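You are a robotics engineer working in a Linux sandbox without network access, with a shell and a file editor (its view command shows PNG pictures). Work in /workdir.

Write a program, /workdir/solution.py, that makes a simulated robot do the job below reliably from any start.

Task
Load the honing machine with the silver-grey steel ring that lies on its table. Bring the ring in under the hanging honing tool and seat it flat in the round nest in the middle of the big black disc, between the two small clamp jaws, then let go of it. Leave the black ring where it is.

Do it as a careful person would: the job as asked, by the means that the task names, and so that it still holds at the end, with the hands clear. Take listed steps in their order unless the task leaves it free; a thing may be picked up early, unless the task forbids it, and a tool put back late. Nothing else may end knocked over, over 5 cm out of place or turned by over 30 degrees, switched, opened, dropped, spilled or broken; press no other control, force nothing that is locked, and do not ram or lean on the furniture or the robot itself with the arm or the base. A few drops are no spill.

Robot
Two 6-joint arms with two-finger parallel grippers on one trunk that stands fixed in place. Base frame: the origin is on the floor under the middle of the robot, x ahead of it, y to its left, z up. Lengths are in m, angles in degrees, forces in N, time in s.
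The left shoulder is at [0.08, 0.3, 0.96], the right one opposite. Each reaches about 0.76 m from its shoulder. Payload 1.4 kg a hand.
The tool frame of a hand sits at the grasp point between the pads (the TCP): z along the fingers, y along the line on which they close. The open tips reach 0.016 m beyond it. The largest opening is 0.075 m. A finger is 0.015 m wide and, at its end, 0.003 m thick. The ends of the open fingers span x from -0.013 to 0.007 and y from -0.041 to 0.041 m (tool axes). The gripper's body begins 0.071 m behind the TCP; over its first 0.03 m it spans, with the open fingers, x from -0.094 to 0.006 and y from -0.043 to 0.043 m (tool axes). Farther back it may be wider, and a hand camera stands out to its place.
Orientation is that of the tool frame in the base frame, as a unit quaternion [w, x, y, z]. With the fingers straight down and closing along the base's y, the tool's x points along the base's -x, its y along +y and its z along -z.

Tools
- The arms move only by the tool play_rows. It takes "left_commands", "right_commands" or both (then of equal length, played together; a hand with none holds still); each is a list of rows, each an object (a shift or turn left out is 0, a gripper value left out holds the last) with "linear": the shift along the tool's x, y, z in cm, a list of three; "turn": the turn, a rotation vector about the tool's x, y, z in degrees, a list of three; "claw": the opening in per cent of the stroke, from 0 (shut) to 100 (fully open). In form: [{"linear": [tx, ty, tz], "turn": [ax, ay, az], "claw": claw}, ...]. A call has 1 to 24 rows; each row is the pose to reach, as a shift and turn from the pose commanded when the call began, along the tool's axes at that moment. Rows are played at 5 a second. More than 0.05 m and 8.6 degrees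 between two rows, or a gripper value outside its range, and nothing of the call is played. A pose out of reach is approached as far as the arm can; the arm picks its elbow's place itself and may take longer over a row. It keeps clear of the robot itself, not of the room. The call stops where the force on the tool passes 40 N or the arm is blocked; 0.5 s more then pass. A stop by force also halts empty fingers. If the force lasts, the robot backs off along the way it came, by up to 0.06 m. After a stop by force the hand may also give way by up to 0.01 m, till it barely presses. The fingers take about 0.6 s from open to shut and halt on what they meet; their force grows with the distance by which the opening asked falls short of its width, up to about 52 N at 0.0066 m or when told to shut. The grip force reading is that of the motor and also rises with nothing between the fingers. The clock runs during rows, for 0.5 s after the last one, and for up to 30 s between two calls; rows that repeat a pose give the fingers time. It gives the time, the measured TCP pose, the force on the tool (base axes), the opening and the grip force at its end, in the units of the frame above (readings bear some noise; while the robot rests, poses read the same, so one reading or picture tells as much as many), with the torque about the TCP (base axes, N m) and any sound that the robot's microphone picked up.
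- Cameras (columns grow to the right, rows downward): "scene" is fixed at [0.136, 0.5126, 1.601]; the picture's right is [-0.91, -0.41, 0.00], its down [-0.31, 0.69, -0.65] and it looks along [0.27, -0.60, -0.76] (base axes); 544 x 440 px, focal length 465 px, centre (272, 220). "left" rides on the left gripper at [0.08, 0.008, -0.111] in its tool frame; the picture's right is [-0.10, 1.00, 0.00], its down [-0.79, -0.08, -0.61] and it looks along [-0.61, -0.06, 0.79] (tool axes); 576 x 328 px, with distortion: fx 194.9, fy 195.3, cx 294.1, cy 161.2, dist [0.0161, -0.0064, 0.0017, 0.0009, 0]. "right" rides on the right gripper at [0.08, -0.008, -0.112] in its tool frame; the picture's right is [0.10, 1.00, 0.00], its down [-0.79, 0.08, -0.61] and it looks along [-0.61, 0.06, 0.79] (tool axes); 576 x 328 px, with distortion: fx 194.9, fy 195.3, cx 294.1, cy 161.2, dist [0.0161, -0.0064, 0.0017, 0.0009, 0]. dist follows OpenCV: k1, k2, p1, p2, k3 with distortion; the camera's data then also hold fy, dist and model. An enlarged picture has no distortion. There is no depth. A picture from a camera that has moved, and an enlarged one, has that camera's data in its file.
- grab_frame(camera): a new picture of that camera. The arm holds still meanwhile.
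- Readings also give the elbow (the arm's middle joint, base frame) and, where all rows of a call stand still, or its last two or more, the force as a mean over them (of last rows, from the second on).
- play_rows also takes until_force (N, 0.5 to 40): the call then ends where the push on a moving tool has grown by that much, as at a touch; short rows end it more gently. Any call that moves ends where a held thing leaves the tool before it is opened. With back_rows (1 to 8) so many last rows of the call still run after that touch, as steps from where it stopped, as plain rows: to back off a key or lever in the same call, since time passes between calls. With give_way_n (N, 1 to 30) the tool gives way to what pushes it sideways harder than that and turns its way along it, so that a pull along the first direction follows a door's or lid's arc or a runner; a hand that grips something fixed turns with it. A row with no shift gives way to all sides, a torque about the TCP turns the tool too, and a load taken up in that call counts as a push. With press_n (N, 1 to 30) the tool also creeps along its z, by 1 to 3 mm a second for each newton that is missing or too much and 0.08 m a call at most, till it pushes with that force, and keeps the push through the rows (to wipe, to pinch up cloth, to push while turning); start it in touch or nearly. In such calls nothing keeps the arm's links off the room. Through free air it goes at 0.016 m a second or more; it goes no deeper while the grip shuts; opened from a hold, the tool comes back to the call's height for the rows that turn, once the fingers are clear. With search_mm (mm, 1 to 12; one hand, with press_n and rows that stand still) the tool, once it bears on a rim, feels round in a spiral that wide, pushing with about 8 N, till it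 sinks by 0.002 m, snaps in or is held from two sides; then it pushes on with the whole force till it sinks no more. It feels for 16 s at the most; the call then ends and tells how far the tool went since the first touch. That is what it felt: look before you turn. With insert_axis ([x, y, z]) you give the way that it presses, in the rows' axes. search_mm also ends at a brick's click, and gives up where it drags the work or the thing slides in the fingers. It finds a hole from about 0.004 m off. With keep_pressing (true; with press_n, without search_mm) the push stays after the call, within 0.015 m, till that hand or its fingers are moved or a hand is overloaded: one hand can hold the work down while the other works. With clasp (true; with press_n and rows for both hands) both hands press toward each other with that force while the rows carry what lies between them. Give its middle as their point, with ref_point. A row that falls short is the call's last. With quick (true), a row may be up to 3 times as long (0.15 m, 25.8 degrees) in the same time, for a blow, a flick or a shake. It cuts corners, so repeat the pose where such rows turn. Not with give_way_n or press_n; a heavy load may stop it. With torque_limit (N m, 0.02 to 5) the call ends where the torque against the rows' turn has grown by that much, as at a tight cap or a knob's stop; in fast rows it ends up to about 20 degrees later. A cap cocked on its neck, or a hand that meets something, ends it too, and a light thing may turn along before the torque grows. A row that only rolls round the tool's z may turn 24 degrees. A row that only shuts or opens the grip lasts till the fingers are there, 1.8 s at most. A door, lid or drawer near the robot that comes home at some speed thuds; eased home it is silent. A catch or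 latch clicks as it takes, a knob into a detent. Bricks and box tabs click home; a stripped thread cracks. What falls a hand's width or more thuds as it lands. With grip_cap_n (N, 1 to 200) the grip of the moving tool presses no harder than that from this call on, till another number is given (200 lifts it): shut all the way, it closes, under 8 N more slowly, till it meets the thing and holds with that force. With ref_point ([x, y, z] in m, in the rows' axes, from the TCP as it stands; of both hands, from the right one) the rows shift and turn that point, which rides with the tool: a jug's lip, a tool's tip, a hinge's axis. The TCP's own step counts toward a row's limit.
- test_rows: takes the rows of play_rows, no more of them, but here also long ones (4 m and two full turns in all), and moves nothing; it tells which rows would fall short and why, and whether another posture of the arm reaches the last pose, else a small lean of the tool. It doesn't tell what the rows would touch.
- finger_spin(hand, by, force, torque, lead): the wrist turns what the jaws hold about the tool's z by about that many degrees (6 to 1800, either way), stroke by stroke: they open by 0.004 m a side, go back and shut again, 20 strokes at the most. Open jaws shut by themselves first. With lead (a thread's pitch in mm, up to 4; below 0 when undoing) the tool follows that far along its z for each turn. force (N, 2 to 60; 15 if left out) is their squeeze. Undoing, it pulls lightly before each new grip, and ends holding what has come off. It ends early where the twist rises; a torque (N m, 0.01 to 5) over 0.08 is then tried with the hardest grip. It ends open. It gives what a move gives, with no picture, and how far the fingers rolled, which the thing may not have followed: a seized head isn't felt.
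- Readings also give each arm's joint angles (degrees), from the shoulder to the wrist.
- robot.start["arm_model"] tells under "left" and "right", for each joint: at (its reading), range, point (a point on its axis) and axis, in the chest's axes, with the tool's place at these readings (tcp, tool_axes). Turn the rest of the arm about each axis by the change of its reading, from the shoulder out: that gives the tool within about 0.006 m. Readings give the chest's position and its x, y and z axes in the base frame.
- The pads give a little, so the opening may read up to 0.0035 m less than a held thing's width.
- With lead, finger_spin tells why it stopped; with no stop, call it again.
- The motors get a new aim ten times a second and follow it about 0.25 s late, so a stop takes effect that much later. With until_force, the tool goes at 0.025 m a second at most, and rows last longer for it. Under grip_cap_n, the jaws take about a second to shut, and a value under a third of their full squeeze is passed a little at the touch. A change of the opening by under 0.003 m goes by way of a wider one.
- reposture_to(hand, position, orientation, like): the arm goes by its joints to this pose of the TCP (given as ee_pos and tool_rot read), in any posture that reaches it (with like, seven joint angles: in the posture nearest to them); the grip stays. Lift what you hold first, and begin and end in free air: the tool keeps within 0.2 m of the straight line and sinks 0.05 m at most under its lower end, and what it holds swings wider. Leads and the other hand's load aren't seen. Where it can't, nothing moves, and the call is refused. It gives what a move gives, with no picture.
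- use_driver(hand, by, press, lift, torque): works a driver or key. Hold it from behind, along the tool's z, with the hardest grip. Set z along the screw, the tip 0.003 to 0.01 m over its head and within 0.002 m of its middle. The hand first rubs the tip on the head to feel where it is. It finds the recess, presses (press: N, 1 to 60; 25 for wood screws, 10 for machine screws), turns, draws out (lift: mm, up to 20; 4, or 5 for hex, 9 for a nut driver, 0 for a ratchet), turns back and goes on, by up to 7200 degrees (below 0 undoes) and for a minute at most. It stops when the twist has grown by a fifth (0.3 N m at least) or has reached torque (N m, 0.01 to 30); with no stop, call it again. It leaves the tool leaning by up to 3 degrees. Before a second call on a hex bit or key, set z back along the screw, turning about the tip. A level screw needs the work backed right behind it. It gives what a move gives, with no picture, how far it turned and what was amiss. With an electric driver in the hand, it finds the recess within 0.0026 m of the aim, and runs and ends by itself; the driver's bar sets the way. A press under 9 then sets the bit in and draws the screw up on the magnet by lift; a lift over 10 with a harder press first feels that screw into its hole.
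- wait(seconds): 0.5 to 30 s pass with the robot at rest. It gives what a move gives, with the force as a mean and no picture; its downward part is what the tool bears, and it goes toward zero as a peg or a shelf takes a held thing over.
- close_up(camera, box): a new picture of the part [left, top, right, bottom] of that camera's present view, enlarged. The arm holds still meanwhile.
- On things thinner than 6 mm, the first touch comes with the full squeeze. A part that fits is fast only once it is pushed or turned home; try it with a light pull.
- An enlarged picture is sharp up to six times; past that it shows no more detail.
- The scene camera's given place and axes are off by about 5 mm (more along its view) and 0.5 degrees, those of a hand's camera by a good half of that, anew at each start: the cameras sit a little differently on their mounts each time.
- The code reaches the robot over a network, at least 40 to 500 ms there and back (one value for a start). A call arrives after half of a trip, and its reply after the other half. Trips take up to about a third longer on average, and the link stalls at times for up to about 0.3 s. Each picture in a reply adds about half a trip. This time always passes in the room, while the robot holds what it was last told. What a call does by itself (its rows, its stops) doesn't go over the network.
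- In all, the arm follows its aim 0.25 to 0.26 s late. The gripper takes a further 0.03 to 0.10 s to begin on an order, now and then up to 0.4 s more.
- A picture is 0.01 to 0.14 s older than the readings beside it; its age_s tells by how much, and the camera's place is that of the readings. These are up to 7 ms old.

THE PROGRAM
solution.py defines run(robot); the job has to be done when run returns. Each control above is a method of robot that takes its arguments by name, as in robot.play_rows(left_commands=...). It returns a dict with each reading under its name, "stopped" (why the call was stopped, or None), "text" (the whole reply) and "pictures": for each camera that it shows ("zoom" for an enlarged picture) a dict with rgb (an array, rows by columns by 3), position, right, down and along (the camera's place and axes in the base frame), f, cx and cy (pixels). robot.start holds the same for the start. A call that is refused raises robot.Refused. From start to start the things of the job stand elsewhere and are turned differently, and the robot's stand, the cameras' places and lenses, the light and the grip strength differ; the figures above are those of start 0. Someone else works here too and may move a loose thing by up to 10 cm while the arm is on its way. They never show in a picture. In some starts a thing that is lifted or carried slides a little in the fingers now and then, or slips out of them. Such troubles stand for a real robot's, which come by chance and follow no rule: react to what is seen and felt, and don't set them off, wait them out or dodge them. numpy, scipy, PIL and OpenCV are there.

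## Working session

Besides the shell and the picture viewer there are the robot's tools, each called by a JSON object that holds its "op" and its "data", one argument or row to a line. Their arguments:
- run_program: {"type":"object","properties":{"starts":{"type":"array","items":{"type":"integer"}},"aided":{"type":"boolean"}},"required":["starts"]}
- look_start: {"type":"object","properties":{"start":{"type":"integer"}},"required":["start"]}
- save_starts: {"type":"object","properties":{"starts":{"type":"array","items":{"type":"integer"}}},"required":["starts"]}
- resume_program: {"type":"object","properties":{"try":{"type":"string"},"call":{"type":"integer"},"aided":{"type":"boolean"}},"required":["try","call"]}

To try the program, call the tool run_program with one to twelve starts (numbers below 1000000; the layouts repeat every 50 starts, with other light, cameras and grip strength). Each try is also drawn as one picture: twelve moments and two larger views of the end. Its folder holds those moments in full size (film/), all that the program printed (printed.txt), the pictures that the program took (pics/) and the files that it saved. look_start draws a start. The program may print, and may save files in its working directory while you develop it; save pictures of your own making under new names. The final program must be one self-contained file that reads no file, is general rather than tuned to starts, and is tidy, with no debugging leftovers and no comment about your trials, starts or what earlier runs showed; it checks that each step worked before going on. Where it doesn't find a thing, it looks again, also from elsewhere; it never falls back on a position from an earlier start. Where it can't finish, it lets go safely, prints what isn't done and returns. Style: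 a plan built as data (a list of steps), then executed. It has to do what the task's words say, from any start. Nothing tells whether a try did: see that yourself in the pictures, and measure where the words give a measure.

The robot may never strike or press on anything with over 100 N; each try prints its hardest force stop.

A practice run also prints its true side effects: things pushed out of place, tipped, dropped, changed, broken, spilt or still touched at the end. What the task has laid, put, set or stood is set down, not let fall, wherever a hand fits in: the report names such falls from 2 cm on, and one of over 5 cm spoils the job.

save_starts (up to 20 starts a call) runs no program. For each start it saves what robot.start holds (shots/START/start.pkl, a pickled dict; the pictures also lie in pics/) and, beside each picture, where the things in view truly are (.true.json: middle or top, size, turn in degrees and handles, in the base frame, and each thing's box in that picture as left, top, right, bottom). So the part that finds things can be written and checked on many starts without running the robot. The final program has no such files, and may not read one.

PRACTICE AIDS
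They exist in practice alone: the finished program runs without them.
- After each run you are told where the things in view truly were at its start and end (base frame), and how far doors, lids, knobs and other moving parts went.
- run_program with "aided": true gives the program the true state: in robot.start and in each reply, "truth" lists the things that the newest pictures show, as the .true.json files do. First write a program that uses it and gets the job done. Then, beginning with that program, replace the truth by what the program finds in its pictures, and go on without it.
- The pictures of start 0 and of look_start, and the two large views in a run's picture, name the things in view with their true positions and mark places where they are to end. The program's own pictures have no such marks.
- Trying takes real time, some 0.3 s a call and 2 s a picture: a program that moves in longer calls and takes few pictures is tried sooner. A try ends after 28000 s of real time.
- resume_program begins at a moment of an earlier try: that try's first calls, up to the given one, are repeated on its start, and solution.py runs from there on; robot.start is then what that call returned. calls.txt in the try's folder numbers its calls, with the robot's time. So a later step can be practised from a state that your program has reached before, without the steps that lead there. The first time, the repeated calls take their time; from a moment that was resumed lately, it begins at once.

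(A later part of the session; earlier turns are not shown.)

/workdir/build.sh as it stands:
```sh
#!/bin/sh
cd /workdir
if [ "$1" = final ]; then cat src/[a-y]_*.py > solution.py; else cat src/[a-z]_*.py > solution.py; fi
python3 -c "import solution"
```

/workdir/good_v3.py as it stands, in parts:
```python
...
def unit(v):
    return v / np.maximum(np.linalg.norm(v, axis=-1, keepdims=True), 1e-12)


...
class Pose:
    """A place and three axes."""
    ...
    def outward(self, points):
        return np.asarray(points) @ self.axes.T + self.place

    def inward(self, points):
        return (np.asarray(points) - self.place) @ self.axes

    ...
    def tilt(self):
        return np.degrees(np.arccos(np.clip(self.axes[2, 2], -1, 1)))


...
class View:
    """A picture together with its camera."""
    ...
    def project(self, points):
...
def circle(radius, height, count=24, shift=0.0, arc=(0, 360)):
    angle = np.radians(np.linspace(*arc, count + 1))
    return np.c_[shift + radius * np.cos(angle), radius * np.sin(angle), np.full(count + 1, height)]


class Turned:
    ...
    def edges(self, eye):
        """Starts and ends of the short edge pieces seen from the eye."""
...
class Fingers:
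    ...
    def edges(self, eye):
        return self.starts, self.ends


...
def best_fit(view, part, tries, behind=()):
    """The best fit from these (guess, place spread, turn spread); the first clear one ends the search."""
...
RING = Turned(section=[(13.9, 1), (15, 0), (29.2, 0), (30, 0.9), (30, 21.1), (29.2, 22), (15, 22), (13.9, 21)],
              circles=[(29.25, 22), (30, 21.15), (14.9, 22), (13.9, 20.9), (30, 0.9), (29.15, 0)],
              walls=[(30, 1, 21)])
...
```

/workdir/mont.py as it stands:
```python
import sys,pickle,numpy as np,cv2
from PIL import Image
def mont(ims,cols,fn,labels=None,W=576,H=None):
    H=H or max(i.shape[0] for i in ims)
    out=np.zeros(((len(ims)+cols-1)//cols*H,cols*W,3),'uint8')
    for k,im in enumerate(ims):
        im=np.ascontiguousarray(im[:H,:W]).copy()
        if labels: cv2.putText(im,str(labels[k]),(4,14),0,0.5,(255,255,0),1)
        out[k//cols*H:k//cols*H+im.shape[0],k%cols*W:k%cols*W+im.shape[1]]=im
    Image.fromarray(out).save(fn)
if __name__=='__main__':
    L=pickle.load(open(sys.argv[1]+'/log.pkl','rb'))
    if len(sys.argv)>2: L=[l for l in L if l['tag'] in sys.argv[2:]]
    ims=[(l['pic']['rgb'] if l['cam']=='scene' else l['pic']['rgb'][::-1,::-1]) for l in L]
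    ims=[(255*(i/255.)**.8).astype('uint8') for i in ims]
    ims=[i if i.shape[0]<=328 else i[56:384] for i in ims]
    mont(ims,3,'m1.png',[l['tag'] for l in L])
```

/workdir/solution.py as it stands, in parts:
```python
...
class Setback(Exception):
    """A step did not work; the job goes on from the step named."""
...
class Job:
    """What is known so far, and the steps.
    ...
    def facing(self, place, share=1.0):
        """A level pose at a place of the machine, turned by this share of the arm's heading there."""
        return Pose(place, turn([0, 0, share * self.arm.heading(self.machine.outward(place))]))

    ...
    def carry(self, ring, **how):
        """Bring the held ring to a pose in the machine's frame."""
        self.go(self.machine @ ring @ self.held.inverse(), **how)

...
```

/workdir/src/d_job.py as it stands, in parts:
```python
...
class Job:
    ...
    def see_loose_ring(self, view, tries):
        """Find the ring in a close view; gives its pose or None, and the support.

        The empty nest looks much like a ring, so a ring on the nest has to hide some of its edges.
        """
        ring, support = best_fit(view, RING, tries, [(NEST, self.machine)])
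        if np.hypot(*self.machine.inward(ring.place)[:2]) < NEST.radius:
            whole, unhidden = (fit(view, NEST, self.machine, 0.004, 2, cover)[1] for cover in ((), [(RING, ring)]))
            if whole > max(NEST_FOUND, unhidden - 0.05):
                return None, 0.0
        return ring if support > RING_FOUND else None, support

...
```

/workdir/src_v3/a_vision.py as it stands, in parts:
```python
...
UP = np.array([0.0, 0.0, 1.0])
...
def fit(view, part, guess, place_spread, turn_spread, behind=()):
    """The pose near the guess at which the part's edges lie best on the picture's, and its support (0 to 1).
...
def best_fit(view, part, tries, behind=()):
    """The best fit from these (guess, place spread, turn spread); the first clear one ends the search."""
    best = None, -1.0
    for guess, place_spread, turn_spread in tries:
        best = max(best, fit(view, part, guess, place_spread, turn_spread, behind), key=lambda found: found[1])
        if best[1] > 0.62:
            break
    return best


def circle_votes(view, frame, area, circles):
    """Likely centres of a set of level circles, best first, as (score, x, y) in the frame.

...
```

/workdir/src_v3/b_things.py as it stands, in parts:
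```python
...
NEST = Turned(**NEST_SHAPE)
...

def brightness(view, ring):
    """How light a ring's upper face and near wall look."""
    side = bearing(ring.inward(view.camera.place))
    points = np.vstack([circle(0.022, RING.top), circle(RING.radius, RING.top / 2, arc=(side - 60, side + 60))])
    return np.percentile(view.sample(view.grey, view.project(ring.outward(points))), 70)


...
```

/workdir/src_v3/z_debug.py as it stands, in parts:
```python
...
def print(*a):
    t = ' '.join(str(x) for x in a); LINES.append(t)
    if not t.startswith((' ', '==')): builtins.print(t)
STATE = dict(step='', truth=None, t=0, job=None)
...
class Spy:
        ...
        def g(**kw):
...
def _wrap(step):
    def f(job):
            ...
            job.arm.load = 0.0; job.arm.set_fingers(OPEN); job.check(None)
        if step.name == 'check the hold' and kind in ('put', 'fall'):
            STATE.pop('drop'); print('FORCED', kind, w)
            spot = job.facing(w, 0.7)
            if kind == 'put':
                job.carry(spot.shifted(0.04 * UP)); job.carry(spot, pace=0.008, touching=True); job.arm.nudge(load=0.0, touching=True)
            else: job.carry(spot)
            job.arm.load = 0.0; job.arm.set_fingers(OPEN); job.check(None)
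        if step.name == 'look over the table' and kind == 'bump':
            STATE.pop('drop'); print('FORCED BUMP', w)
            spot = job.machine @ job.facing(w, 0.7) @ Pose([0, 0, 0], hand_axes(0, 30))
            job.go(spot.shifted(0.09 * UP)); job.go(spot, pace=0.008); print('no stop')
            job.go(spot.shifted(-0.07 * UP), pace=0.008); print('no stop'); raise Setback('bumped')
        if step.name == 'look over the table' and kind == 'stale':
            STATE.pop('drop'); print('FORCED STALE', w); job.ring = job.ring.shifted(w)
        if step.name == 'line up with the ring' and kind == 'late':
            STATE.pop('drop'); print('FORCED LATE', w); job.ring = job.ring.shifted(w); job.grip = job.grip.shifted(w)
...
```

```bash
cd /workdir && cat > t27.py <<'E'
import pickle,numpy as np,glob,sys,cv2
np.set_printoptions(precision=1,suppress=True,linewidth=220)
import good_v3 as S
from mont import mont
k=int(sys.argv[1]); rng=np.random.default_rng(k+5)
ds=sorted(glob.glob('runs/02[4-6]_start*')+glob.glob('runs/034*'))[k::2]
out=[];n=0
for d in ds:
    try: L=pickle.load(open(d+'/log.pkl','rb'))
    except: continue
    ls=[l for l in L if l['tag'].startswith('line up')][:1]
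    for l in ls:
        f=max([f for f in l['fits'] if f['name']=='RING'],key=lambda f:f['sup'])
        if f['sup']<0.55: continue
        v=S.View(l['pic']); v.camera=S.Pose(*f['camera']); p=S.Pose(*f['pose'])
        behind=[(S.RING if r else S.NEST,S.Pose(a,b)) for r,a,b in f['behind']]
        for dist in (0.02,0.025,0.03,0.035,0.04,0.05,0.06,0.07,0.08,0.1):
            off=S.unit(rng.normal(size=3)*[1,1,0])*dist; g=S.Pose(p.place+off,S.Pose(*f['guess']).axes)
            b=S.best_fit(v,S.RING,[(g,.006,2),(g,.012,4)],behind); n+=1
            if b[1]>0.44 and np.linalg.norm(b[0].place-p.place)>0.004:
                im=l['pic']['rgb'].copy(); a,c=S.RING.edges(b[0].inward(v.camera.place))
                for q in v.project(b[0].outward((a+c)/2)): cv2.circle(im,tuple(int(x) for x in q),1,(255,0,0),-1)
                out.append((im[::-1,::-1],f"{b[1]:.2f} off {1000*off} err {1000*(b[0].place-p.place)}")); print(out[-1][1],1000*(b[0].place-g.place),b[0].tilt())
print(n,len(out)); pickle.dump(out,open(f'fa{k}.pkl','wb'))
E
export OMP_NUM_THREADS=1 OPENBLAS_NUM_THREADS=1; (python3 t27.py 0 & python3 t27.py 1; wait); python3 -c "
import pickle;from mont import mont
o=pickle.load(open('fa0.pkl','rb'))+pickle.load(open('fa1.pkl','rb'));o=o[:12];mont([a for a,b in o],3,'m1.png',[b for a,b in o])"
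```

```text
0.58 off [ 95.7 -29.1   0. ] err [107.1 -30.2   7.8] [11.4 -1.1  7.8] 7.899178820374151
0.45 off [ 22.3 -33.2  -0. ] err [ 32.2 -29.2  19.1] [ 9.9  3.9 19.1] 7.783414697631517
0.45 off [ 98.3 -18.4  -0. ] err [113.9 -17.4   8.3] [15.6  1.   8.3] 7.270903235484585
0.47 off [14.3 13.9  0. ] err [20.7  9.  18.4] [ 6.3 -4.9 18.4] 7.5070590266989035
0.58 off [ 68.  -16.6  -0. ] err [105.4 -37.8   7.3] [ 37.4 -21.3   7.3] 8.057332118250372
0.44 off [-45.4 -65.9   0. ] err [-42.5 -68.7  12.2] [ 2.8 -2.8 12.2] 11.873116115386512
0.52 off [ 85.1 -52.5  -0. ] err [ 92.2 -50.9 -14.9] [  7.1   1.6 -14.9] 10.998746906101104
0.49 off [-41.2 -91.1   0. ] err [-43.  -89.7   9.2] [-1.7  1.4  9.2] 11.62383691515821
0.49 off [-64.7 -47.1  -0. ] err [-69.7 -50.3  15.1] [-5.  -3.2 15.1] 10.085040724265877
0.45 off [ 61.4 -33.7  -0. ] err [ 69.7 -24.4  -9.9] [ 8.3  9.3 -9.9] 12.19660729707849
0.50 off [34.9 35.8 -0. ] err [40.3 52.7 27.1] [ 5.4 16.9 27.1] 2.540823801754302
0.54 off [-17.7  57.3   0. ] err [-4.4 61.3  2.7] [13.2  3.9  2.7] 13.305328906628123
140 12
0.50 off [49.8 -4.2  0. ] err [ 88.9 -18.7 -11.9] [ 39.  -14.4 -11.9] 12.310049109183263
0.50 off [ 68.1 -16.   -0. ] err [ 91.8 -19.  -12.6] [ 23.7  -3.  -12.6] 12.104627514055473
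0.46 off [ 23.3 -44.2  -0. ] err [ 42.5 -44.8  18.4] [19.2 -0.6 18.4] 7.72293553844831
0.45 off [57.5 17.   0. ] err [57.6 15.6 17.5] [ 0.1 -1.4 17.5] 9.172647023032251
0.46 off [-11.8 -99.3   0. ] err [ -16.1 -101.1   13.2] [-4.3 -1.8 13.2] 11.094055940631792
0.48 off [37.6 13.5  0. ] err [51.2  6.4 19.6] [13.5 -7.2 19.6] 8.358795788806587
0.50 off [47.  17.2 -0. ] err [51.1 15.6 19.6] [ 4.2 -1.6 19.6] 8.43113974997191
0.45 off [ 50.7 -61.9  -0. ] err [ 71.6 -73.2  13.9] [ 20.9 -11.3  13.9] 8.776576237761008
0.45 off [ 15.9 -25.4  -0. ] err [ 47.3 -42.9  13.2] [ 31.4 -17.5  13.2] 7.393386405260141
0.46 off [66.5 44.4  0. ] err [60.9 48.3 -0.3] [-5.6  3.9 -0.3] 7.957795538083461
0.54 off [-3.2 59.9 -0. ] err [ 4.  60.   1.3] [7.2 0.1 1.3] 13.572529552244998
0.50 off [59.3 -9.2 -0. ] err [ 72.3 -11.8   9.4] [13.  -2.6  9.4] 7.293492837558143
0.50 off [45.4 39.2  0. ] err [55.2 39.  27.5] [ 9.8 -0.3 27.5] 3.750401345494129
140 13
```

View /workdir/m1.png

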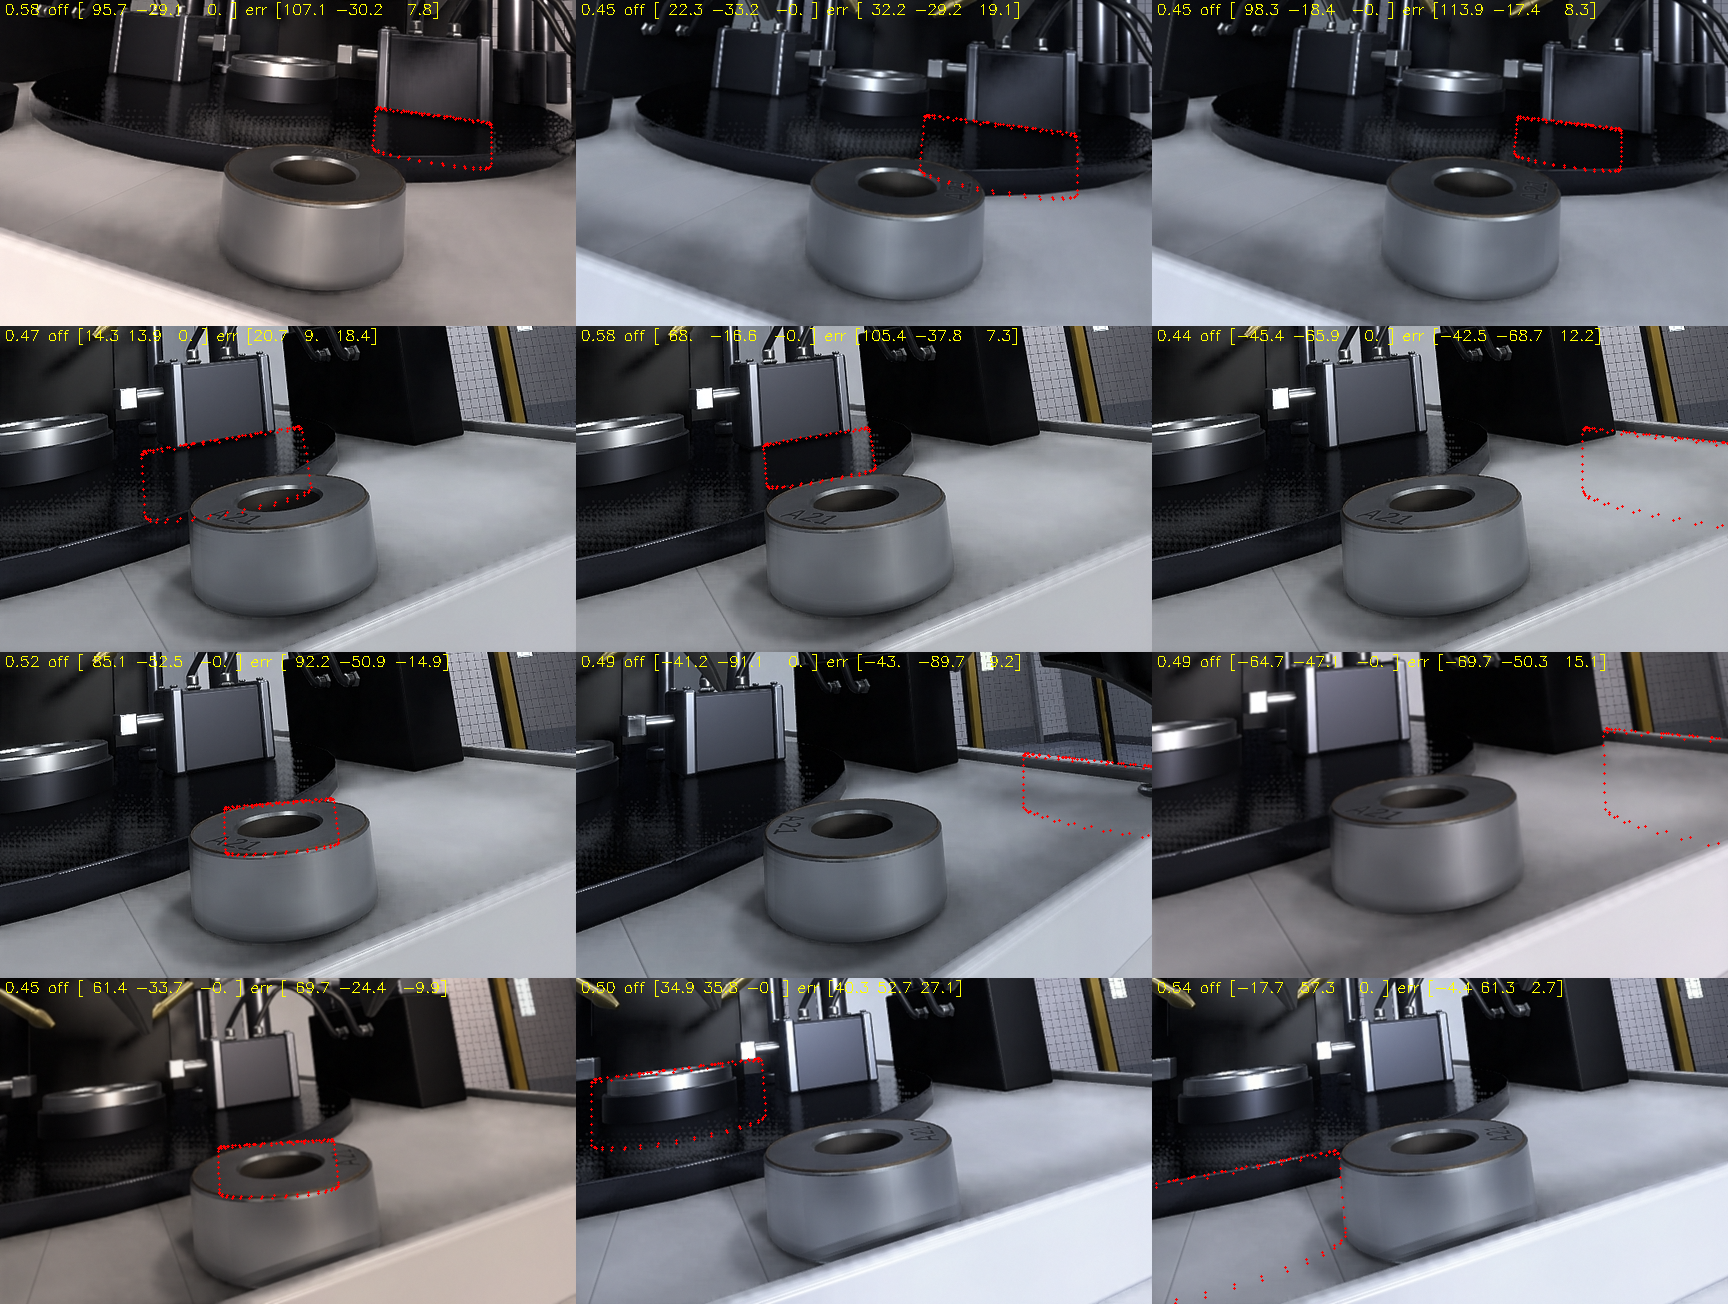

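```bash
cd /workdir && python3 - <<'E'
def sub(f,a,b):
    s=open(f).read(); assert s.count(a)==1,(f,a,s.count(a)); open(f,'w').write(s.replace(a,b))
V='src/a_vision.py'; J='src/d_job.py'; B='src/b_things.py'
sub(V,'''        if best[1] > 0.62:
            break
    return best
''','''        if best[1] > 0.62:
            break
    if best[1] < 0.55:  # a fit from far off can come to rest short of the part
        again = fit(view, part, best[0], *tries[0][1:], behind)
        return again if again[1] > best[1] + 0.05 else best
    return best
''')
sub(B,'''def brightness(view, ring):
''','''def openness(view, ring):
    """How much of a ring's upper face a view shows: 0 edge-on, 1 from straight above."""
    return abs(unit(ring.inward(view.camera.place) - RING.top * UP)[2])


def brightness(view, ring):
''')
sub(J,'''        The empty nest looks much like a ring, so a ring on the nest has to hide some of its edges.
        """
        ring, support = best_fit(view, RING, tries, [(NEST, self.machine)])
''','''        Turned edge-on, the ring's circles fit any straight edge, so such a fit does not count.
        The empty nest looks much like a ring, so a ring on the nest has to hide some of its edges.
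        """
        ring, support = best_fit(view, RING, tries, [(NEST, self.machine)])
        if openness(view, ring) < 0.4 * min(openness(view, guess) for guess, *_ in tries) - 0.02:
            return None, 0.0
''')
s=open('t27.py').read()
s=s.replace('import good_v3 as S','import cand as S').replace("ls=[l for l in L if l['tag'].startswith('line up')][:1]","ls=[l for l in L if l['tag'].startswith('line up')][:2]")
s=s.replace("for l in ls:","for li,l in enumerate(ls):").replace("[(g,.006,2),(g,.012,4)]","[(g,.006/(1+li),2),(g,.012/(1+li),4)]")
s=s.replace("if b[1]>0.44 and","if S.openness(v,b[0])>=0.4*S.openness(v,g)-0.02 and b[1]>0.44 and").replace("b[0].tilt())","b[0].tilt(),li,S.openness(v,b[0]),S.openness(v,g))")
open('t27.py','w').write(s)
E
./build.sh final; cp solution.py cand.py; cp good_v3.py solution.py
export OMP_NUM_THREADS=1 OPENBLAS_NUM_THREADS=1; (python3 t27.py 0 & python3 t27.py 1; wait); python3 -c "
import pickle;from mont import mont
o=pickle.load(open('fa0.pkl','rb'))+pickle.load(open('fa1.pkl','rb'));o=o[:12];mont([a for a,b in o],3,'m1.png',[b for a,b in o])"
```

```text
250 0
0.47 off [ 28.1 -10.5  -0. ] err [ 3.9 -2.5 -0.8] [-24.2   8.   -0.8] 3.587107979273012 1 0.22056299183968778 0.18374153274345736
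260 1
```

```bash
cd /workdir && cat drops.py; python3 - <<'E'
f='src/z_debug.py'; s=open(f).read()
s=s.replace("""        if step.name == 'look over the table' and kind == 'bump':""","""        if step.name == 'bring the ring before the nest' and kind == 'stuck':
            STATE.pop('drop'); print('FORCED STUCK', w); job.carry(job.facing(w, 0.3))
            def never(self): raise Setback('forced')
            Job.lift = never; Job.put_down = never
            raise Setback('forced')
        if step.name == 'look over the table' and kind == 'bump':""")
open(f,'w').write(s)
E
./build.sh && python3 drops.py "{1:('stale',40,30,0),2:('stale',-5,18,0),3:('stale',70,-30,0),4:('late',10,35,0),5:('drop',-20,10,14),6:('stuck',-150,0,50),7:('bump',-120,0,-18),8:('fall',-120,40,10),9:('stale',16,-10,0),10:('drop',-45,-10,14)}" && tail -3 solution.py | cut -c1-300
```

```text
import sys,glob,json,numpy as np
def key(s):
    T=json.load(open(glob.glob(f'/workdir/shots/{s%50}/**/*scene*.true.json',recursive=True)[0])); T=T if isinstance(T,list) else T.get('things',T)
    c=[t for t in T if t['name']=='raw ring'][0]['centre']; return tuple(np.round(np.array(c[:2])*1000).astype(int).tolist())
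D=eval(sys.argv[1])
open('/workdir/solution.py','a').write('\nDROPS = '+repr({key(s):(v[0],tuple(x/1000 for x in v[1:])) for s,v in D.items()})+'\n')
    finally: pickle.dump(LOG, open('log.pkl', 'wb')); pickle.dump(MOVES, open('moves.pkl', 'wb')); open('debug.txt', 'w').write('\n'.join(LINES) + '\n')

DROPS = {(439, -102): ('stale', (0.04, 0.03, 0.0)), (478, -21): ('stale', (-0.005, 0.018, 0.0)), (485, -117): ('stale', (0.07, -0.03, 0.0)), (426, -125): ('late', (0.01, 0.035, 0.0)), (472, -62): ('drop', (-0.02, 0.01, 0.014)), (520, -45): ('stuck', (-0.15, 0.0, 0.05)), (421, -128): ('bump', (-0.12,
```

{"op": "run_program", "data": {
  "starts": [1,2,3,4,5,6,7,8,9,10],
  "aided": true
}}

```text
start 1: the program ran to its end; ended at 64 s after 37 calls; force stops 0; side effects: none; picture: runs/035_start1/film.png
truly, at the start (base frame, m): raw ring middle [0.439, -0.102, 0.871], turned -89.0 degrees; honing nest top [0.63, -0.03, 0.89], turned -90.0 degrees; master ring middle [0.46, 0.128, 0.871], turned -90.0 degrees; clamp jaw middle [0.63, -0.099, 0.909], slid to -0.0 (shut 0.0, open 0.022); clamp jaw middle [0.63, 0.039, 0.909], slid to -0.0 (shut 0.0, open 0.022)
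truly, at the end (base frame, m): raw ring middle [0.629, -0.031, 0.901], turned -96.0 degrees; honing nest top [0.63, -0.03, 0.89], turned -90.0 degrees; master ring middle [0.46, 0.128, 0.871], turned -90.0 degrees; clamp jaw middle [0.63, -0.099, 0.909], slid to -0.0 (shut 0.0, open 0.022); clamp jaw middle [0.63, 0.039, 0.909], slid to -0.0 (shut 0.0, open 0.022); honing mandrel middle [0.63, -0.03, 1.196], turned to 0.0 degrees (shut 0.0, open 360.0)
truly, parts that move: clamp jaw slides from 0 (shut) to 22 (open) mm: -0 at the start, -0 to -0 on the way, -0 at the end; honing mandrel turns from 0 (shut) to 360 (open) degrees: 0 at the start, 0 to 0 on the way, 0 at the end
FORCED STALE (0.04, 0.03, 0.0)
line up with the ring: the ring is no longer where it was
Done: the ring lies flat in the nest.

start 2: the program ran to its end; ended at 73 s after 39 calls; force stops 0; side effects: none; picture: runs/035_start2/film.png
truly, at the start (base frame, m): raw ring middle [0.478, -0.021, 0.871], turned -47.0 degrees; honing nest top [0.68, 0.02, 0.89], turned -90.0 degrees; master ring middle [0.486, 0.137, 0.871], turned -90.0 degrees; clamp jaw middle [0.68, 0.089, 0.909], slid to -0.0 (shut 0.0, open 0.022); clamp jaw middle [0.68, -0.049, 0.909], slid to -0.0 (shut 0.0, open 0.022)
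truly, at the end (base frame, m): raw ring middle [0.679, 0.02, 0.901], turned -31.0 degrees; honing nest top [0.68, 0.02, 0.89], turned -90.0 degrees; master ring middle [0.486, 0.137, 0.871], turned -90.0 degrees; clamp jaw middle [0.68, 0.089, 0.909], slid to -0.0 (shut 0.0, open 0.022); clamp jaw middle [0.68, -0.049, 0.909], slid to -0.0 (shut 0.0, open 0.022); honing mandrel middle [0.68, 0.02, 1.196], turned to 0.0 degrees (shut 0.0, open 360.0)
truly, parts that move: clamp jaw slides from 0 (shut) to 22 (open) mm: -0 at the start, -0 to -0 on the way, -0 at the end; honing mandrel turns from 0 (shut) to 360 (open) degrees: 0 at the start, 0 to 0 on the way, 0 at the end
FORCED STALE (-0.005, 0.018, 0.0)
Done: the ring lies flat in the nest.

start 3: the program ran to its end; ended at 69 s after 37 calls; force stops 0; side effects: none; picture: runs/035_start3/film.png
truly, at the start (base frame, m): raw ring middle [0.485, -0.117, 0.871], turned 38.0 degrees; honing nest top [0.68, -0.03, 0.89], turned -90.0 degrees; master ring middle [0.488, 0.087, 0.871], turned -90.0 degrees; clamp jaw middle [0.68, -0.099, 0.909], slid to -0.0 (shut 0.0, open 0.022); clamp jaw middle [0.68, 0.039, 0.909], slid to -0.0 (shut 0.0, open 0.022)
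truly, at the end (base frame, m): raw ring middle [0.679, -0.031, 0.901], turned 34.0 degrees; honing nest top [0.68, -0.03, 0.89], turned -90.0 degrees; master ring middle [0.488, 0.087, 0.871], turned -90.0 degrees; clamp jaw middle [0.68, -0.099, 0.909], slid to -0.0 (shut 0.0, open 0.022); clamp jaw middle [0.68, 0.039, 0.909], slid to -0.0 (shut 0.0, open 0.022); honing mandrel middle [0.68, -0.03, 1.196], turned to 0.0 degrees (shut 0.0, open 360.0)
truly, parts that move: clamp jaw slides from 0 (shut) to 22 (open) mm: -0 at the start, -0 to -0 on the way, -0 at the end; honing mandrel turns from 0 (shut) to 360 (open) degrees: 0 at the start, 0 to 0 on the way, 0 at the end
FORCED STALE (0.07, -0.03, 0.0)
line up with the ring: the ring is no longer where it was
Done: the ring lies flat in the nest.

start 4: the program ran to its end; ended at 100 s after 49 calls; force stops 0; side effects: none; picture: runs/035_start4/film.png
truly, at the start (base frame, m): raw ring middle [0.426, -0.125, 0.871], turned 7.0 degrees; honing nest top [0.63, -0.03, 0.89], turned -90.0 degrees; master ring middle [0.46, 0.116, 0.871], turned -90.0 degrees; clamp jaw middle [0.63, -0.099, 0.909], slid to -0.0 (shut 0.0, open 0.022); clamp jaw middle [0.63, 0.039, 0.909], slid to -0.0 (shut 0.0, open 0.022)
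truly, at the end (base frame, m): raw ring middle [0.629, -0.031, 0.901], turned 1.0 degrees; honing nest top [0.63, -0.03, 0.89], turned -90.0 degrees; master ring middle [0.46, 0.116, 0.871], turned -90.0 degrees; clamp jaw middle [0.63, -0.099, 0.909], slid to -0.0 (shut 0.0, open 0.022); clamp jaw middle [0.63, 0.039, 0.909], slid to -0.0 (shut 0.0, open 0.022); honing mandrel middle [0.63, -0.03, 1.196], turned to 0.0 degrees (shut 0.0, open 360.0)
truly, parts that move: clamp jaw slides from 0 (shut) to 22 (open) mm: -0 at the start, -0 to -0 on the way, -0 at the end; honing mandrel turns from 0 (shut) to 360 (open) degrees: 0 at the start, 0 to 0 on the way, 0 at the end
FORCED LATE (0.01, 0.035, 0.0)
grip the ring: the fingers missed the ring
Done: the ring lies flat in the nest.

start 5: the program ran to its end; ended at 94 s after 52 calls; force stops 0; side effects: none; picture: runs/035_start5/film.png
truly, at the start (base frame, m): raw ring middle [0.472, -0.062, 0.871], turned 150.0 degrees; honing nest top [0.68, 0.02, 0.89], turned -90.0 degrees; master ring middle [0.479, 0.137, 0.871], turned -90.0 degrees; clamp jaw middle [0.68, 0.089, 0.909], slid to -0.0 (shut 0.0, open 0.022); clamp jaw middle [0.68, -0.049, 0.909], slid to -0.0 (shut 0.0, open 0.022)
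truly, at the end (base frame, m): raw ring middle [0.678, 0.02, 0.901], turned 158.0 degrees; honing nest top [0.68, 0.02, 0.89], turned -90.0 degrees; master ring middle [0.479, 0.137, 0.871], turned -90.0 degrees; clamp jaw middle [0.68, 0.089, 0.909], slid to -0.0 (shut 0.0, open 0.022); clamp jaw middle [0.68, -0.049, 0.909], slid to -0.0 (shut 0.0, open 0.022); honing mandrel middle [0.68, 0.02, 1.196], turned to 0.0 degrees (shut 0.0, open 360.0)
truly, parts that move: clamp jaw slides from 0 (shut) to 22 (open) mm: -0 at the start, -0 to -0 on the way, -0 at the end; honing mandrel turns from 0 (shut) to 360 (open) degrees: 0 at the start, 0 to 0 on the way, 0 at the end
FORCED DROP at (-0.02, 0.01, 0.014)
bring the ring before the nest: the ring has left the fingers
Done: the ring lies flat in the nest.

start 6: the program ran to its end; ended at 50 s after 26 calls; force stops 0; side effects: none; picture: runs/035_start6/film.png
truly, at the start (base frame, m): raw ring middle [0.52, -0.045, 0.871], turned -157.0 degrees; honing nest top [0.73, 0.02, 0.89], turned -90.0 degrees; master ring middle [0.526, 0.137, 0.871], turned -90.0 degrees; clamp jaw middle [0.73, 0.089, 0.909], slid to -0.0 (shut 0.0, open 0.022); clamp jaw middle [0.73, -0.049, 0.909], slid to -0.0 (shut 0.0, open 0.022)
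truly, at the end (base frame, m): raw ring middle [0.568, 0.026, 0.883], turned -140.0 degrees; honing nest top [0.73, 0.02, 0.89], turned -90.0 degrees; master ring middle [0.526, 0.137, 0.871], turned -90.0 degrees; clamp jaw middle [0.73, 0.089, 0.909], slid to -0.0 (shut 0.0, open 0.022); clamp jaw middle [0.73, -0.049, 0.909], slid to -0.0 (shut 0.0, open 0.022); honing mandrel middle [0.73, 0.02, 1.196], turned to 0.0 degrees (shut 0.0, open 360.0)
truly, parts that move: clamp jaw slides from 0 (shut) to 22 (open) mm: -0 at the start, -0 to -0 on the way, -0 at the end; honing mandrel turns from 0 (shut) to 360 (open) degrees: 0 at the start, 0 to 0 on the way, 0 at the end
FORCED STUCK (-0.15, 0.0, 0.05)
bring the ring before the nest: forced
free the hand: forced
free the hand: forced
free the hand: forced
free the hand: forced
free the hand: forced
free the hand: forced
letting go: forced
Not done: free the hand; look over the table; line up with the ring; grip the ring; lift the ring; check the hold; bring the ring before the nest; bring the ring under the tool; centre the ring over the nest; lower the ring into the nest; let go; check the seat; withdraw

start 7: the program ran to its end; ended at 78 s after 39 calls; force stops 0; side effects: none; picture: runs/035_start7/film.png
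truly, at the start (base frame, m): raw ring middle [0.421, -0.128, 0.871], turned 87.0 degrees; honing nest top [0.63, -0.03, 0.89], turned -90.0 degrees; master ring middle [0.444, 0.087, 0.871], turned -90.0 degrees; clamp jaw middle [0.63, -0.099, 0.909], slid to -0.0 (shut 0.0, open 0.022); clamp jaw middle [0.63, 0.039, 0.909], slid to -0.0 (shut 0.0, open 0.022)
truly, at the end (base frame, m): raw ring middle [0.63, -0.031, 0.901], turned 78.0 degrees; honing nest top [0.63, -0.03, 0.89], turned -90.0 degrees; master ring middle [0.444, 0.087, 0.871], turned -90.0 degrees; clamp jaw middle [0.63, -0.099, 0.909], slid to -0.0 (shut 0.0, open 0.022); clamp jaw middle [0.63, 0.039, 0.909], slid to -0.0 (shut 0.0, open 0.022); honing mandrel middle [0.63, -0.03, 1.196], turned to 0.0 degrees (shut 0.0, open 360.0)
truly, parts that move: clamp jaw slides from 0 (shut) to 22 (open) mm: -0 at the start, -0 to -0 on the way, -0 at the end; honing mandrel turns from 0 (shut) to 360 (open) degrees: 0 at the start, 0 to 0 on the way, 0 at the end
FORCED BUMP (-0.12, 0.0, -0.018)
no stop
no stop
look over the table: bumped
Done: the ring lies flat in the nest.

start 8: the program ran to its end; ended at 80 s after 46 calls; force stops 0; side effects: none; picture: runs/035_start8/film.png
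truly, at the start (base frame, m): raw ring middle [0.467, -0.096, 0.871], turned -90.0 degrees; honing nest top [0.68, -0.03, 0.89], turned -90.0 degrees; master ring middle [0.51, 0.087, 0.871], turned -90.0 degrees; clamp jaw middle [0.68, -0.099, 0.909], slid to -0.0 (shut 0.0, open 0.022); clamp jaw middle [0.68, 0.039, 0.909], slid to -0.0 (shut 0.0, open 0.022)
truly, at the end (base frame, m): raw ring middle [0.679, -0.031, 0.901], turned -115.0 degrees; honing nest top [0.68, -0.03, 0.89], turned -90.0 degrees; master ring middle [0.51, 0.087, 0.871], turned -90.0 degrees; clamp jaw middle [0.68, -0.099, 0.909], slid to -0.0 (shut 0.0, open 0.022); clamp jaw middle [0.68, 0.039, 0.909], slid to -0.0 (shut 0.0, open 0.022); honing mandrel middle [0.68, -0.03, 1.196], turned to 0.0 degrees (shut 0.0, open 360.0)
truly, parts that move: clamp jaw slides from 0 (shut) to 22 (open) mm: -0 at the start, -0 to -0 on the way, -0 at the end; honing mandrel turns from 0 (shut) to 360 (open) degrees: 0 at the start, 0 to 0 on the way, 0 at the end
FORCED fall (-0.12, 0.04, 0.01)
check the hold: the ring has left the fingers
Done: the ring lies flat in the nest.

start 9: the program ran to its end; ended at 56 s after 32 calls; force stops 0; side effects: none; picture: runs/035_start9/film.png
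truly, at the start (base frame, m): raw ring middle [0.472, -0.065, 0.871], turned 138.0 degrees; honing nest top [0.68, 0.02, 0.89], turned -90.0 degrees; master ring middle [0.51, 0.154, 0.871], turned -90.0 degrees; clamp jaw middle [0.68, 0.089, 0.909], slid to -0.0 (shut 0.0, open 0.022); clamp jaw middle [0.68, -0.049, 0.909], slid to -0.0 (shut 0.0, open 0.022)
truly, at the end (base frame, m): raw ring middle [0.678, 0.02, 0.901], turned 151.0 degrees; honing nest top [0.68, 0.02, 0.89], turned -90.0 degrees; master ring middle [0.51, 0.154, 0.871], turned -90.0 degrees; clamp jaw middle [0.68, 0.089, 0.909], slid to -0.0 (shut 0.0, open 0.022); clamp jaw middle [0.68, -0.049, 0.909], slid to -0.0 (shut 0.0, open 0.022); honing mandrel middle [0.68, 0.02, 1.196], turned to 0.0 degrees (shut 0.0, open 360.0)
truly, parts that move: clamp jaw slides from 0 (shut) to 22 (open) mm: -0 at the start, -0 to -0 on the way, -0 at the end; honing mandrel turns from 0 (shut) to 360 (open) degrees: 0 at the start, 0 to 0 on the way, 0 at the end
FORCED STALE (0.016, -0.01, 0.0)
Done: the ring lies flat in the nest.

start 10: the program ran to its end; ended at 368 s after 155 calls; force stops 0; side effects: none; picture: runs/035_start10/film.png
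truly, at the start (base frame, m): raw ring middle [0.472, -0.057, 0.871], turned -65.0 degrees; honing nest top [0.68, 0.02, 0.89], turned -90.0 degrees; master ring middle [0.474, 0.137, 0.871], turned -90.0 degrees; clamp jaw middle [0.68, 0.089, 0.909], slid to -0.0 (shut 0.0, open 0.022); clamp jaw middle [0.68, -0.049, 0.909], slid to -0.0 (shut 0.0, open 0.022)
truly, at the end (base frame, m): raw ring middle [0.604, 0.005, 0.902], turned -78.0 degrees; honing nest top [0.68, 0.02, 0.89], turned -90.0 degrees; master ring middle [0.474, 0.137, 0.871], turned -90.0 degrees; clamp jaw middle [0.68, 0.089, 0.909], slid to -0.0 (shut 0.0, open 0.022); clamp jaw middle [0.68, -0.049, 0.909], slid to -0.0 (shut 0.0, open 0.022); honing mandrel middle [0.68, 0.02, 1.196], turned to 0.0 degrees (shut 0.0, open 360.0)
truly, parts that move: clamp jaw slides from 0 (shut) to 22 (open) mm: -0 at the start, -0 to -0 on the way, -0 at the end; honing mandrel turns from 0 (shut) to 360 (open) degrees: 0 at the start, 0 to 0 on the way, 0 at the end
FORCED DROP at (-0.045, -0.01, 0.014)
bring the ring before the nest: the ring has left the fingers
grip the ring: the fingers missed the ring
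line up with the ring: the ring is no longer where it was
grip the ring: the fingers missed the ring
grip the ring: the fingers missed the ring
grip the ring: the fingers missed the ring
grip the ring: the fingers missed the ring
grip the ring: the fingers missed the ring
Not done: grip the ring; lift the ring; check the hold; bring the ring before the nest; bring the ring under the tool; centre the ring over the nest; lower the ring into the nest; let go; check the seat; withdraw
```

```bash
cd /workdir && sed -n '/FORCED DROP/,$p' runs/035_start10/debug.txt | grep -v "brightness\|fit RING sup 0.[0-3]" | sed 's/  */ /g; s/ask .* lag/lag/' | cut -c1-220 | head -90; python3 mont.py runs/035_start10 "line up with the ring"
```

```text
FORCED DROP at (-0.045, -0.01, 0.014)
 #20 t37.6 miss [-1. 0.6 -0.3] hand [-52.8 -7.5 41.8] [-9.2 63.5 0.2] lag [-0.2 0.9 -0.7 0.6 -0.9 -0.5] elb 66.8 w 59.2 L1.0 TRUE ring [-45. -9. 17.] tilt 1
 fit RING sup 0.61 moved [ 0.9 -0.3 0.3] turned [-0.8 -0. -0. ] in-machine [-44.7 -9.2 17.9]
 fit RING sup 0.61 moved [ 0.9 -0.3 0.3] turned [-0.8 -0. -0. ] in-machine [-44.7 -9.2 17.9]
 fit RING sup 0.61 moved [ 0.9 -0.3 7.3] turned [-0.8 -0. -0. ] in-machine [-44.6 -9.2 17.9]
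 fit NEST sup 0.70 moved [ 0. -0.4 0.1] turned [-0.1 0.1 0. ] in-machine [ 0. -0.4 0.1]
 SEEN ring [-45.1 -8.6 17.8] tilt [-0.4 -0.2] tip [ 4. 0.3 11.7] [-0. 63.2 0. ] TRUE ring [-45. -9. 17.] tilt 1
 #22 t40.0 miss [0.9 0.9 1.5] hand [-51.4 -8. 39.4] [-9.4 63.3 0. ] lag [-0.1 0.7 0.1 -0.9 -0.6 -0.2] elb 66.4 w 59.2 L1.0 TRUE ring [-43. -10. 15.] tilt 1
bring the ring before the nest: the ring has left the fingers
== free the hand t 41.8 call 23
 #24 t44.7 miss [ 1.1 -1.5 0.9] hand [-104.9 -4.1 85.9] [-10. 67.7 -1.6] lag [ 0.2 -1. 0.6 -0.6 0.5 0.3] elb 86.6 w 75.0 L0.0 TRUE ring [-76. -14. 1.] tilt 90
== look over the table t 44.7 call 24
 #25 t47.9 miss [-1.7 -0.4 1.4] hand [-281.6 30.7 101.4] [-6.4 38. 0. ] lag [ 0.1 -0.5 -0.5 0.3 -0.4 0.4] elb 89.9 w 75.0 L0.0 TRUE ring [-76. -14. 1.] tilt 90
 fit NEST_ON_DISC sup 0.60 moved [-0.2 1.9 -2.9] turned [ 0.7 0.5 -0.3] in-machine [-0.2 1.9 2.1]
 fit NEST_ON_DISC sup 0.61 moved [-0.2 1.8 12.1] turned [ 0.6 0.5 -0.3] in-machine [-0.2 1.8 2.1]
 fit NEST_ON_DISC sup 0.53 moved [20.6 -6.3 -1.1] turned [0.1 5.9 0.4] in-machine [ 20.6 -6.3 -26.1]
 fit NEST_ON_DISC sup 0.60 moved [ -0.2 1.8 -17.9] turned [ 0.7 0.5 -0.2] in-machine [-0.2 1.8 2.1]
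 fit RING sup 0.69 moved [ 7. 1.9 -2.6] turned [-0.6 -1.6 0. ] in-machine [-205. 119.9 -32.6]
 fit RING sup 0.42 moved [-3.5 -3.9 0.9] turned [ 2.2 -4.3 0. ] in-machine [-87.5 -91.9 -17.1]
 fit RING sup 0.46 moved [-1.8 -1.5 5.6] turned [-0.1 13.6 0. ] in-machine [-1.8 -1.5 7.6]
 fit RING sup 0.47 moved [-2.4 -1.5 -2.3] turned [-0.1 13.7 0. ] in-machine [-2.4 -1.5 7.7]
 fit RING sup 0.53 moved [-3.2 3.3 -2.1] turned [ 0.1 13.6 0. ] in-machine [-3.2 21.3 7.9]
 fit RING sup 0.50 moved [ 5. -2.5 0.3] turned [ 0.1 13.7 0. ] in-machine [-13. 15.5 10.3]
 fit RING sup 0.52 moved [-2.4 3.3 -6.7] turned [ 0.2 13.6 0. ] in-machine [15.6 21.3 3.3]
 fit RING sup 0.53 moved [-0.7 0. 0.2] turned [ 0. 0. -0.] in-machine [-3.9 21.3 8.1]
 #29 t59.1 miss [-0.5 -1. 10.8] hand [-268.8 -83.2 147.9] [ 20.8 36.7 -12.9] lag [ 0.1 0.3 -0.3 0.4 0.4 0.3] elb 26.2 w 75.0 L0.0 TRUE ring [-76. -14. 1.] tilt 90
 fit NEST_ON_DISC sup 0.59 moved [ 6.4 10.7 9.4] turned [ 1.3 -1.7 -0.9] in-machine [ 6.4 10.7 14.4]
 fit NEST_ON_DISC sup 0.59 moved [ 6.5 10.6 24.4] turned [ 1.4 -1.7 -0.7] in-machine [ 6.5 10.6 14.4]
 fit NEST_ON_DISC sup 0.58 moved [ 6.6 10.7 39.3] turned [ 1.4 -1.7 -0.6] in-machine [ 6.6 10.7 14.3]
 fit NEST_ON_DISC sup 0.59 moved [ 6.4 10.7 -5.6] turned [ 1.3 -1.7 -0.8] in-machine [ 6.4 10.7 14.4]
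 fit RING sup 0.71 moved [ 3.3 4.5 -1.9] turned [-1.8 -0. 0. ] in-machine [-208.7 114.5 -31.9]
 fit RING sup 0.48 moved [1.5 0.2 1.1] turned [ 1.1 -0.5 0. ] in-machine [-58.5 -9.8 -16.9]
 fit RING sup 0.49 moved [-5.4 8.5 -5.4] turned [ 9.3 -2. 5.1] in-machine [-67.6 -8.1 -7.8]
 fit RING sup 0.49 moved [ 0. -0. -0.] turned [0.1 0. 0.1] in-machine [-67.5 -8.2 -7.8]
== line up with the ring t 59.1 call 33
 #34 t71.8 miss [ 0.9 0.6 -7.9] hand [-99.7 -23.5 77.1] [23. 61.3 -0.8] lag [-0.2 0.9 -0. -0.3 0.6 -0.6] elb 26.0 w 75.0 L0.0 TRUE ring [-76. -14. 1.] tilt 90
 fit RING sup 0.50 moved [ 3.4 -11.3 6.8] turned [ 5.3 -18.3 -3.8] in-machine [-64.2 -19.4 -1. ]
 fit RING sup 0.47 moved [1.3 0.6 0.3] turned [ 1. -2.1 0.1] in-machine [-62.8 -18.8 -0.8]
 #36 t74.9 miss [-5.4 0. 1.6] hand [-98. -17. 58.2] [24.2 79.2 0.6] lag [ 0.1 0.7 -1. -1.3 0.4 -0.8] elb 62.4 w 75.0 L0.0 TRUE ring [-76. -15. 1.] tilt 90
 fit RING sup 0.41 moved [-1.4 -6. 6.5] turned [ 5.4 -17. -2.9] in-machine [-69. -14.2 -1.3]
 fit RING sup 0.47 moved [ 0.3 -0.1 0.3] turned [ 1.7 -4.3 0.2] in-machine [-68.6 -14.3 -1.1]
 grip [ 24.1 101.8 0. ] [-77.7 -12. -3.5] ring [-67.6 -8.1 -7.8] [-52.4 -19.8] TRUE ring [-76. -15. 1.] tilt 90
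== grip the ring t 74.9 call 37
 #38 t78.5 miss [ 6. -26.7 77.7] hand [-101.9 -44.8 76.4] [ 22.1 105.3 -6.7] lag [-2.2 7.1 2.5 0.1 -0.3 1.9] elb 62.8 w 75.0 L0.0 TRUE ring [-76. -15. 1.] tilt 90
 #39 t81.2 miss [ 7.5 -28.1 78.1] hand [-101.4 -46.7 76.8] [ 20.9 105.9 -6.7] lag [-2.7 7.5 3. 1.5 0.9 2.4] elb 63.7 w 75.0 L0.0 TRUE ring [-76. -15. 1.] tilt 90
 #40 t84.0 miss [ 7. -27.2 77.6] hand [-101.3 -45.7 76.3] [ 21.2 105.6 -6.8] lag [-2.7 7.4 3.1 1.7 1.4 2.2] elb 63.5 w 75.0 L0.0 TRUE ring [-76. -15. 1.] tilt 90
 #41 t86.7 miss [ 6.8 -26.9 77.6] hand [-101.3 -45.4 76.3] [ 21.1 105.5 -7.2] lag [-2.6 7.7 2.6 1.8 1.6 1.6] elb 64.0 w 75.0 L0.0 TRUE ring [-76. -15. 1.] tilt 90
grip the ring: the fingers missed the ring
== free the hand t 88.9 call 42
== look over the table t 90.6 call 43
 #44 t96.2 miss [-3.2 2.1 -4.2] hand [-281.4 33.5 95.8] [-5.8 37.1 0.8] lag [-0.2 -0.6 -0.5 0.3 -0.4 -0.2] elb 84.5 w 75.0 L0.0 TRUE ring [-76. -15. 1.] tilt 90
 fit NEST_ON_DISC sup 0.57 moved [ -4.7 12.9 -32.3] turned [-0.4 2.1 2.5] in-machine [ -4.7 12.9 -27.3]
 fit NEST_ON_DISC sup 0.57 moved [ -4.7 12.9 -17.1] turned [-0.4 2. 2.5] in-machine [ -4.7 12.9 -27.1]
 fit NEST_ON_DISC sup 0.57 moved [-4.7 12.9 -2.3] turned [-0.4 2.1 2.5] in-machine [ -4.7 12.9 -27.3]
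 fit NEST_ON_DISC sup 0.51 moved [-15.6 19. -30. ] turned [ 0.8 -1.5 2. ] in-machine [-15.6 19. -10. ]
 fit RING sup 0.69 moved [ 6.4 0.6 -2.2] turned [-0.4 -0.5 0. ] in-machine [-203.6 124.6 -32.2]
 fit RING sup 0.40 moved [ 4.5 -5.6 0.5] turned [ 2.4 16.5 0. ] in-machine [ 4.5 -23.6 10.5]
 fit RING sup 0.54 moved [ 3.3 -1.9 -3.5] turned [ 0.2 15.1 0. ] in-machine [21.3 -1.9 6.5]
 fit RING sup 0.52 moved [ 3.2 -3.5 -3.3] turned [ 0.3 15.7 0. ] in-machine [ 21.2 -21.5 6.7]
 fit RING sup 0.40 moved [ 2.5 -0.3 -0.8] turned [ 0.1 2. -0. ] in-machine [23.8 -2.2 5.8]
 #48 t106.4 miss [ 2.1 -0.4 -10.4] hand [-268. -83.2 126.3] [ 22.4 36.7 -11.6] lag [ 0.1 -1.2 2.6 -1.3 0.4 0. ] elb 23.3 w 75.0 L0.0 TRUE ring [-76. -15. 1.] tilt 90
 fit NEST_ON_DISC sup 0.56 moved [ 7.1 8.7 13.3] turned [ 1.6 -2.2 -2. ] in-machine [ 7.1 8.7 18.3]
 fit NEST_ON_DISC sup 0.56 moved [ 7. 8.5 28.4] turned [ 1.6 -2.2 -1.9] in-machine [ 7. 8.5 18.4]
 fit NEST_ON_DISC sup 0.48 moved [33.4 15.2 3.8] turned [1.3 5.1 6.5] in-machine [ 33.4 15.2 -21.2]
 fit NEST_ON_DISC sup 0.56 moved [ 7. 8.8 -1.6] turned [ 1.6 -2.2 -2.2] in-machine [ 7. 8.8 18.4]
 fit RING sup 0.73 moved [ 3.3 4.3 -1.8] turned [-1.5 -0.1 0. ] in-machine [-208.7 114.3 -31.8]
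 fit RING sup 0.48 moved [ 1.8 -1.8 5.2] turned [ 1.3 -2.5 0. ] in-machine [-62.2 -11.8 -12.8]
 fit RING sup 0.42 moved [-1.7 1.8 -1.3] turned [-0.2 1.1 0. ] in-machine [-13.7 -62.2 -19.3]
 fit RING sup 0.40 moved [-3.7 2. 2.6] turned [-3. 18.1 0. ] in-machine [14.3 20. 12.6]
 fit RING sup 0.45 moved [-11.1 3.9 -6.7] turned [ 4.7 -6.1 2.7] in-machine [-61.4 -9.5 -4.3]
 fit RING sup 0.51 moved [-4.9 7.9 -3.2] turned [11.7 -6.4 5.9] in-machine [-67. -8.8 -5.6]
 fit RING sup 0.52 moved [-0.8 -0.3 0.3] turned [-0. 0.3 0.1] in-machine [-67.9 -9.1 -5.3]
== line up with the ring t 106.4 call 52
 #53 t119.4 miss [2.8 1.3 2.1] hand [-98.1 -25.1 88.7] [23.5 62.7 -1.4] lag [-0.1 -1.5 4.4 -2.5 0.5 -0.6] elb 21.9 w 75.0 L0.0 TRUE ring [-76. -15. 1.] tilt 90
 fit RING sup 0.47 moved [ 2.2 -13.2 1.7] turned [-0.2 -6.6 -3.3] in-machine [-64.8 -22. -3.9]
 fit RING sup 0.48 moved [ 3.5 -13.1 1.6] turned [-0.4 -8.3 -4.2] in-machine [-63.5 -21.9 -4. ]
 fit RING sup 0.48 moved [-1.2 -0.4 0.4] turned [ 0.6 -2.3 -0.4] in-machine [-64.7 -22.3 -3.7]
 #55 t121.8 miss [-3.3 1.1 13.3] hand [-92.6 -16.5 75.6] [23.9 69.4 -0.9] lag [ 0.3 1.6 -2. 0.1 0.8 -0.2] elb 39.4 w 75.0 L0.0 TRUE ring [-76. -15. 1.] tilt 90
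line up with the ring: the ring is no longer where it was
== free the hand t 121.8 call 56
== look over the table t 121.8 call 56
 #57 t126.0 miss [-0.9 1.9 -2.7] hand [-279.7 32.1 97.3] [-5.9 37.7 0.4] lag [-0.1 -0.5 -0.2 0.6 -0.4 -0.4] elb 88.1 w 75.0 L0.0 TRUE ring [-76. -15. 1.] tilt 90
 fit NEST_ON_DISC sup 0.60 moved [ -6.7 7.9 -22.9] turned [-0.5 2.3 1.7] in-machine [ -6.7 7.9 -17.9]
 fit NEST_ON_DISC sup 0.60 moved [-6.7 7.8 -7.9] turned [-0.5 2.3 1.8] in-machine [ -6.7 7.8 -17.9]
 fit NEST_ON_DISC sup 0.60 moved [-6.7 7.9 7.1] turned [-0.5 2.3 1.7] in-machine [ -6.7 7.9 -17.9]
 fit NEST_ON_DISC sup 0.59 moved [ -6.7 7.8 -37.9] turned [-0.5 2.3 1.8] in-machine [ -6.7 7.8 -17.9]
 fit RING sup 0.69 moved [ 6.9 0.9 -2.4] turned [-0.6 -1. 0. ] in-machine [-205.1 120.9 -32.4]
 fit RING sup 0.48 moved [-1.1 0.8 -0.1] turned [-0.1 14.1 0. ] in-machine [-1.1 0.8 9.9]
 fit RING sup 0.45 moved [-0.8 2. -0.1] turned [-0.2 14.1 0. ] in-machine [ -0.8 -16. 9.9]
 fit RING sup 0.51 moved [ 0.7 -1.4 -0.6] turned [-0. 14. 0.] in-machine [ 0.7 16.6 9.4]
```

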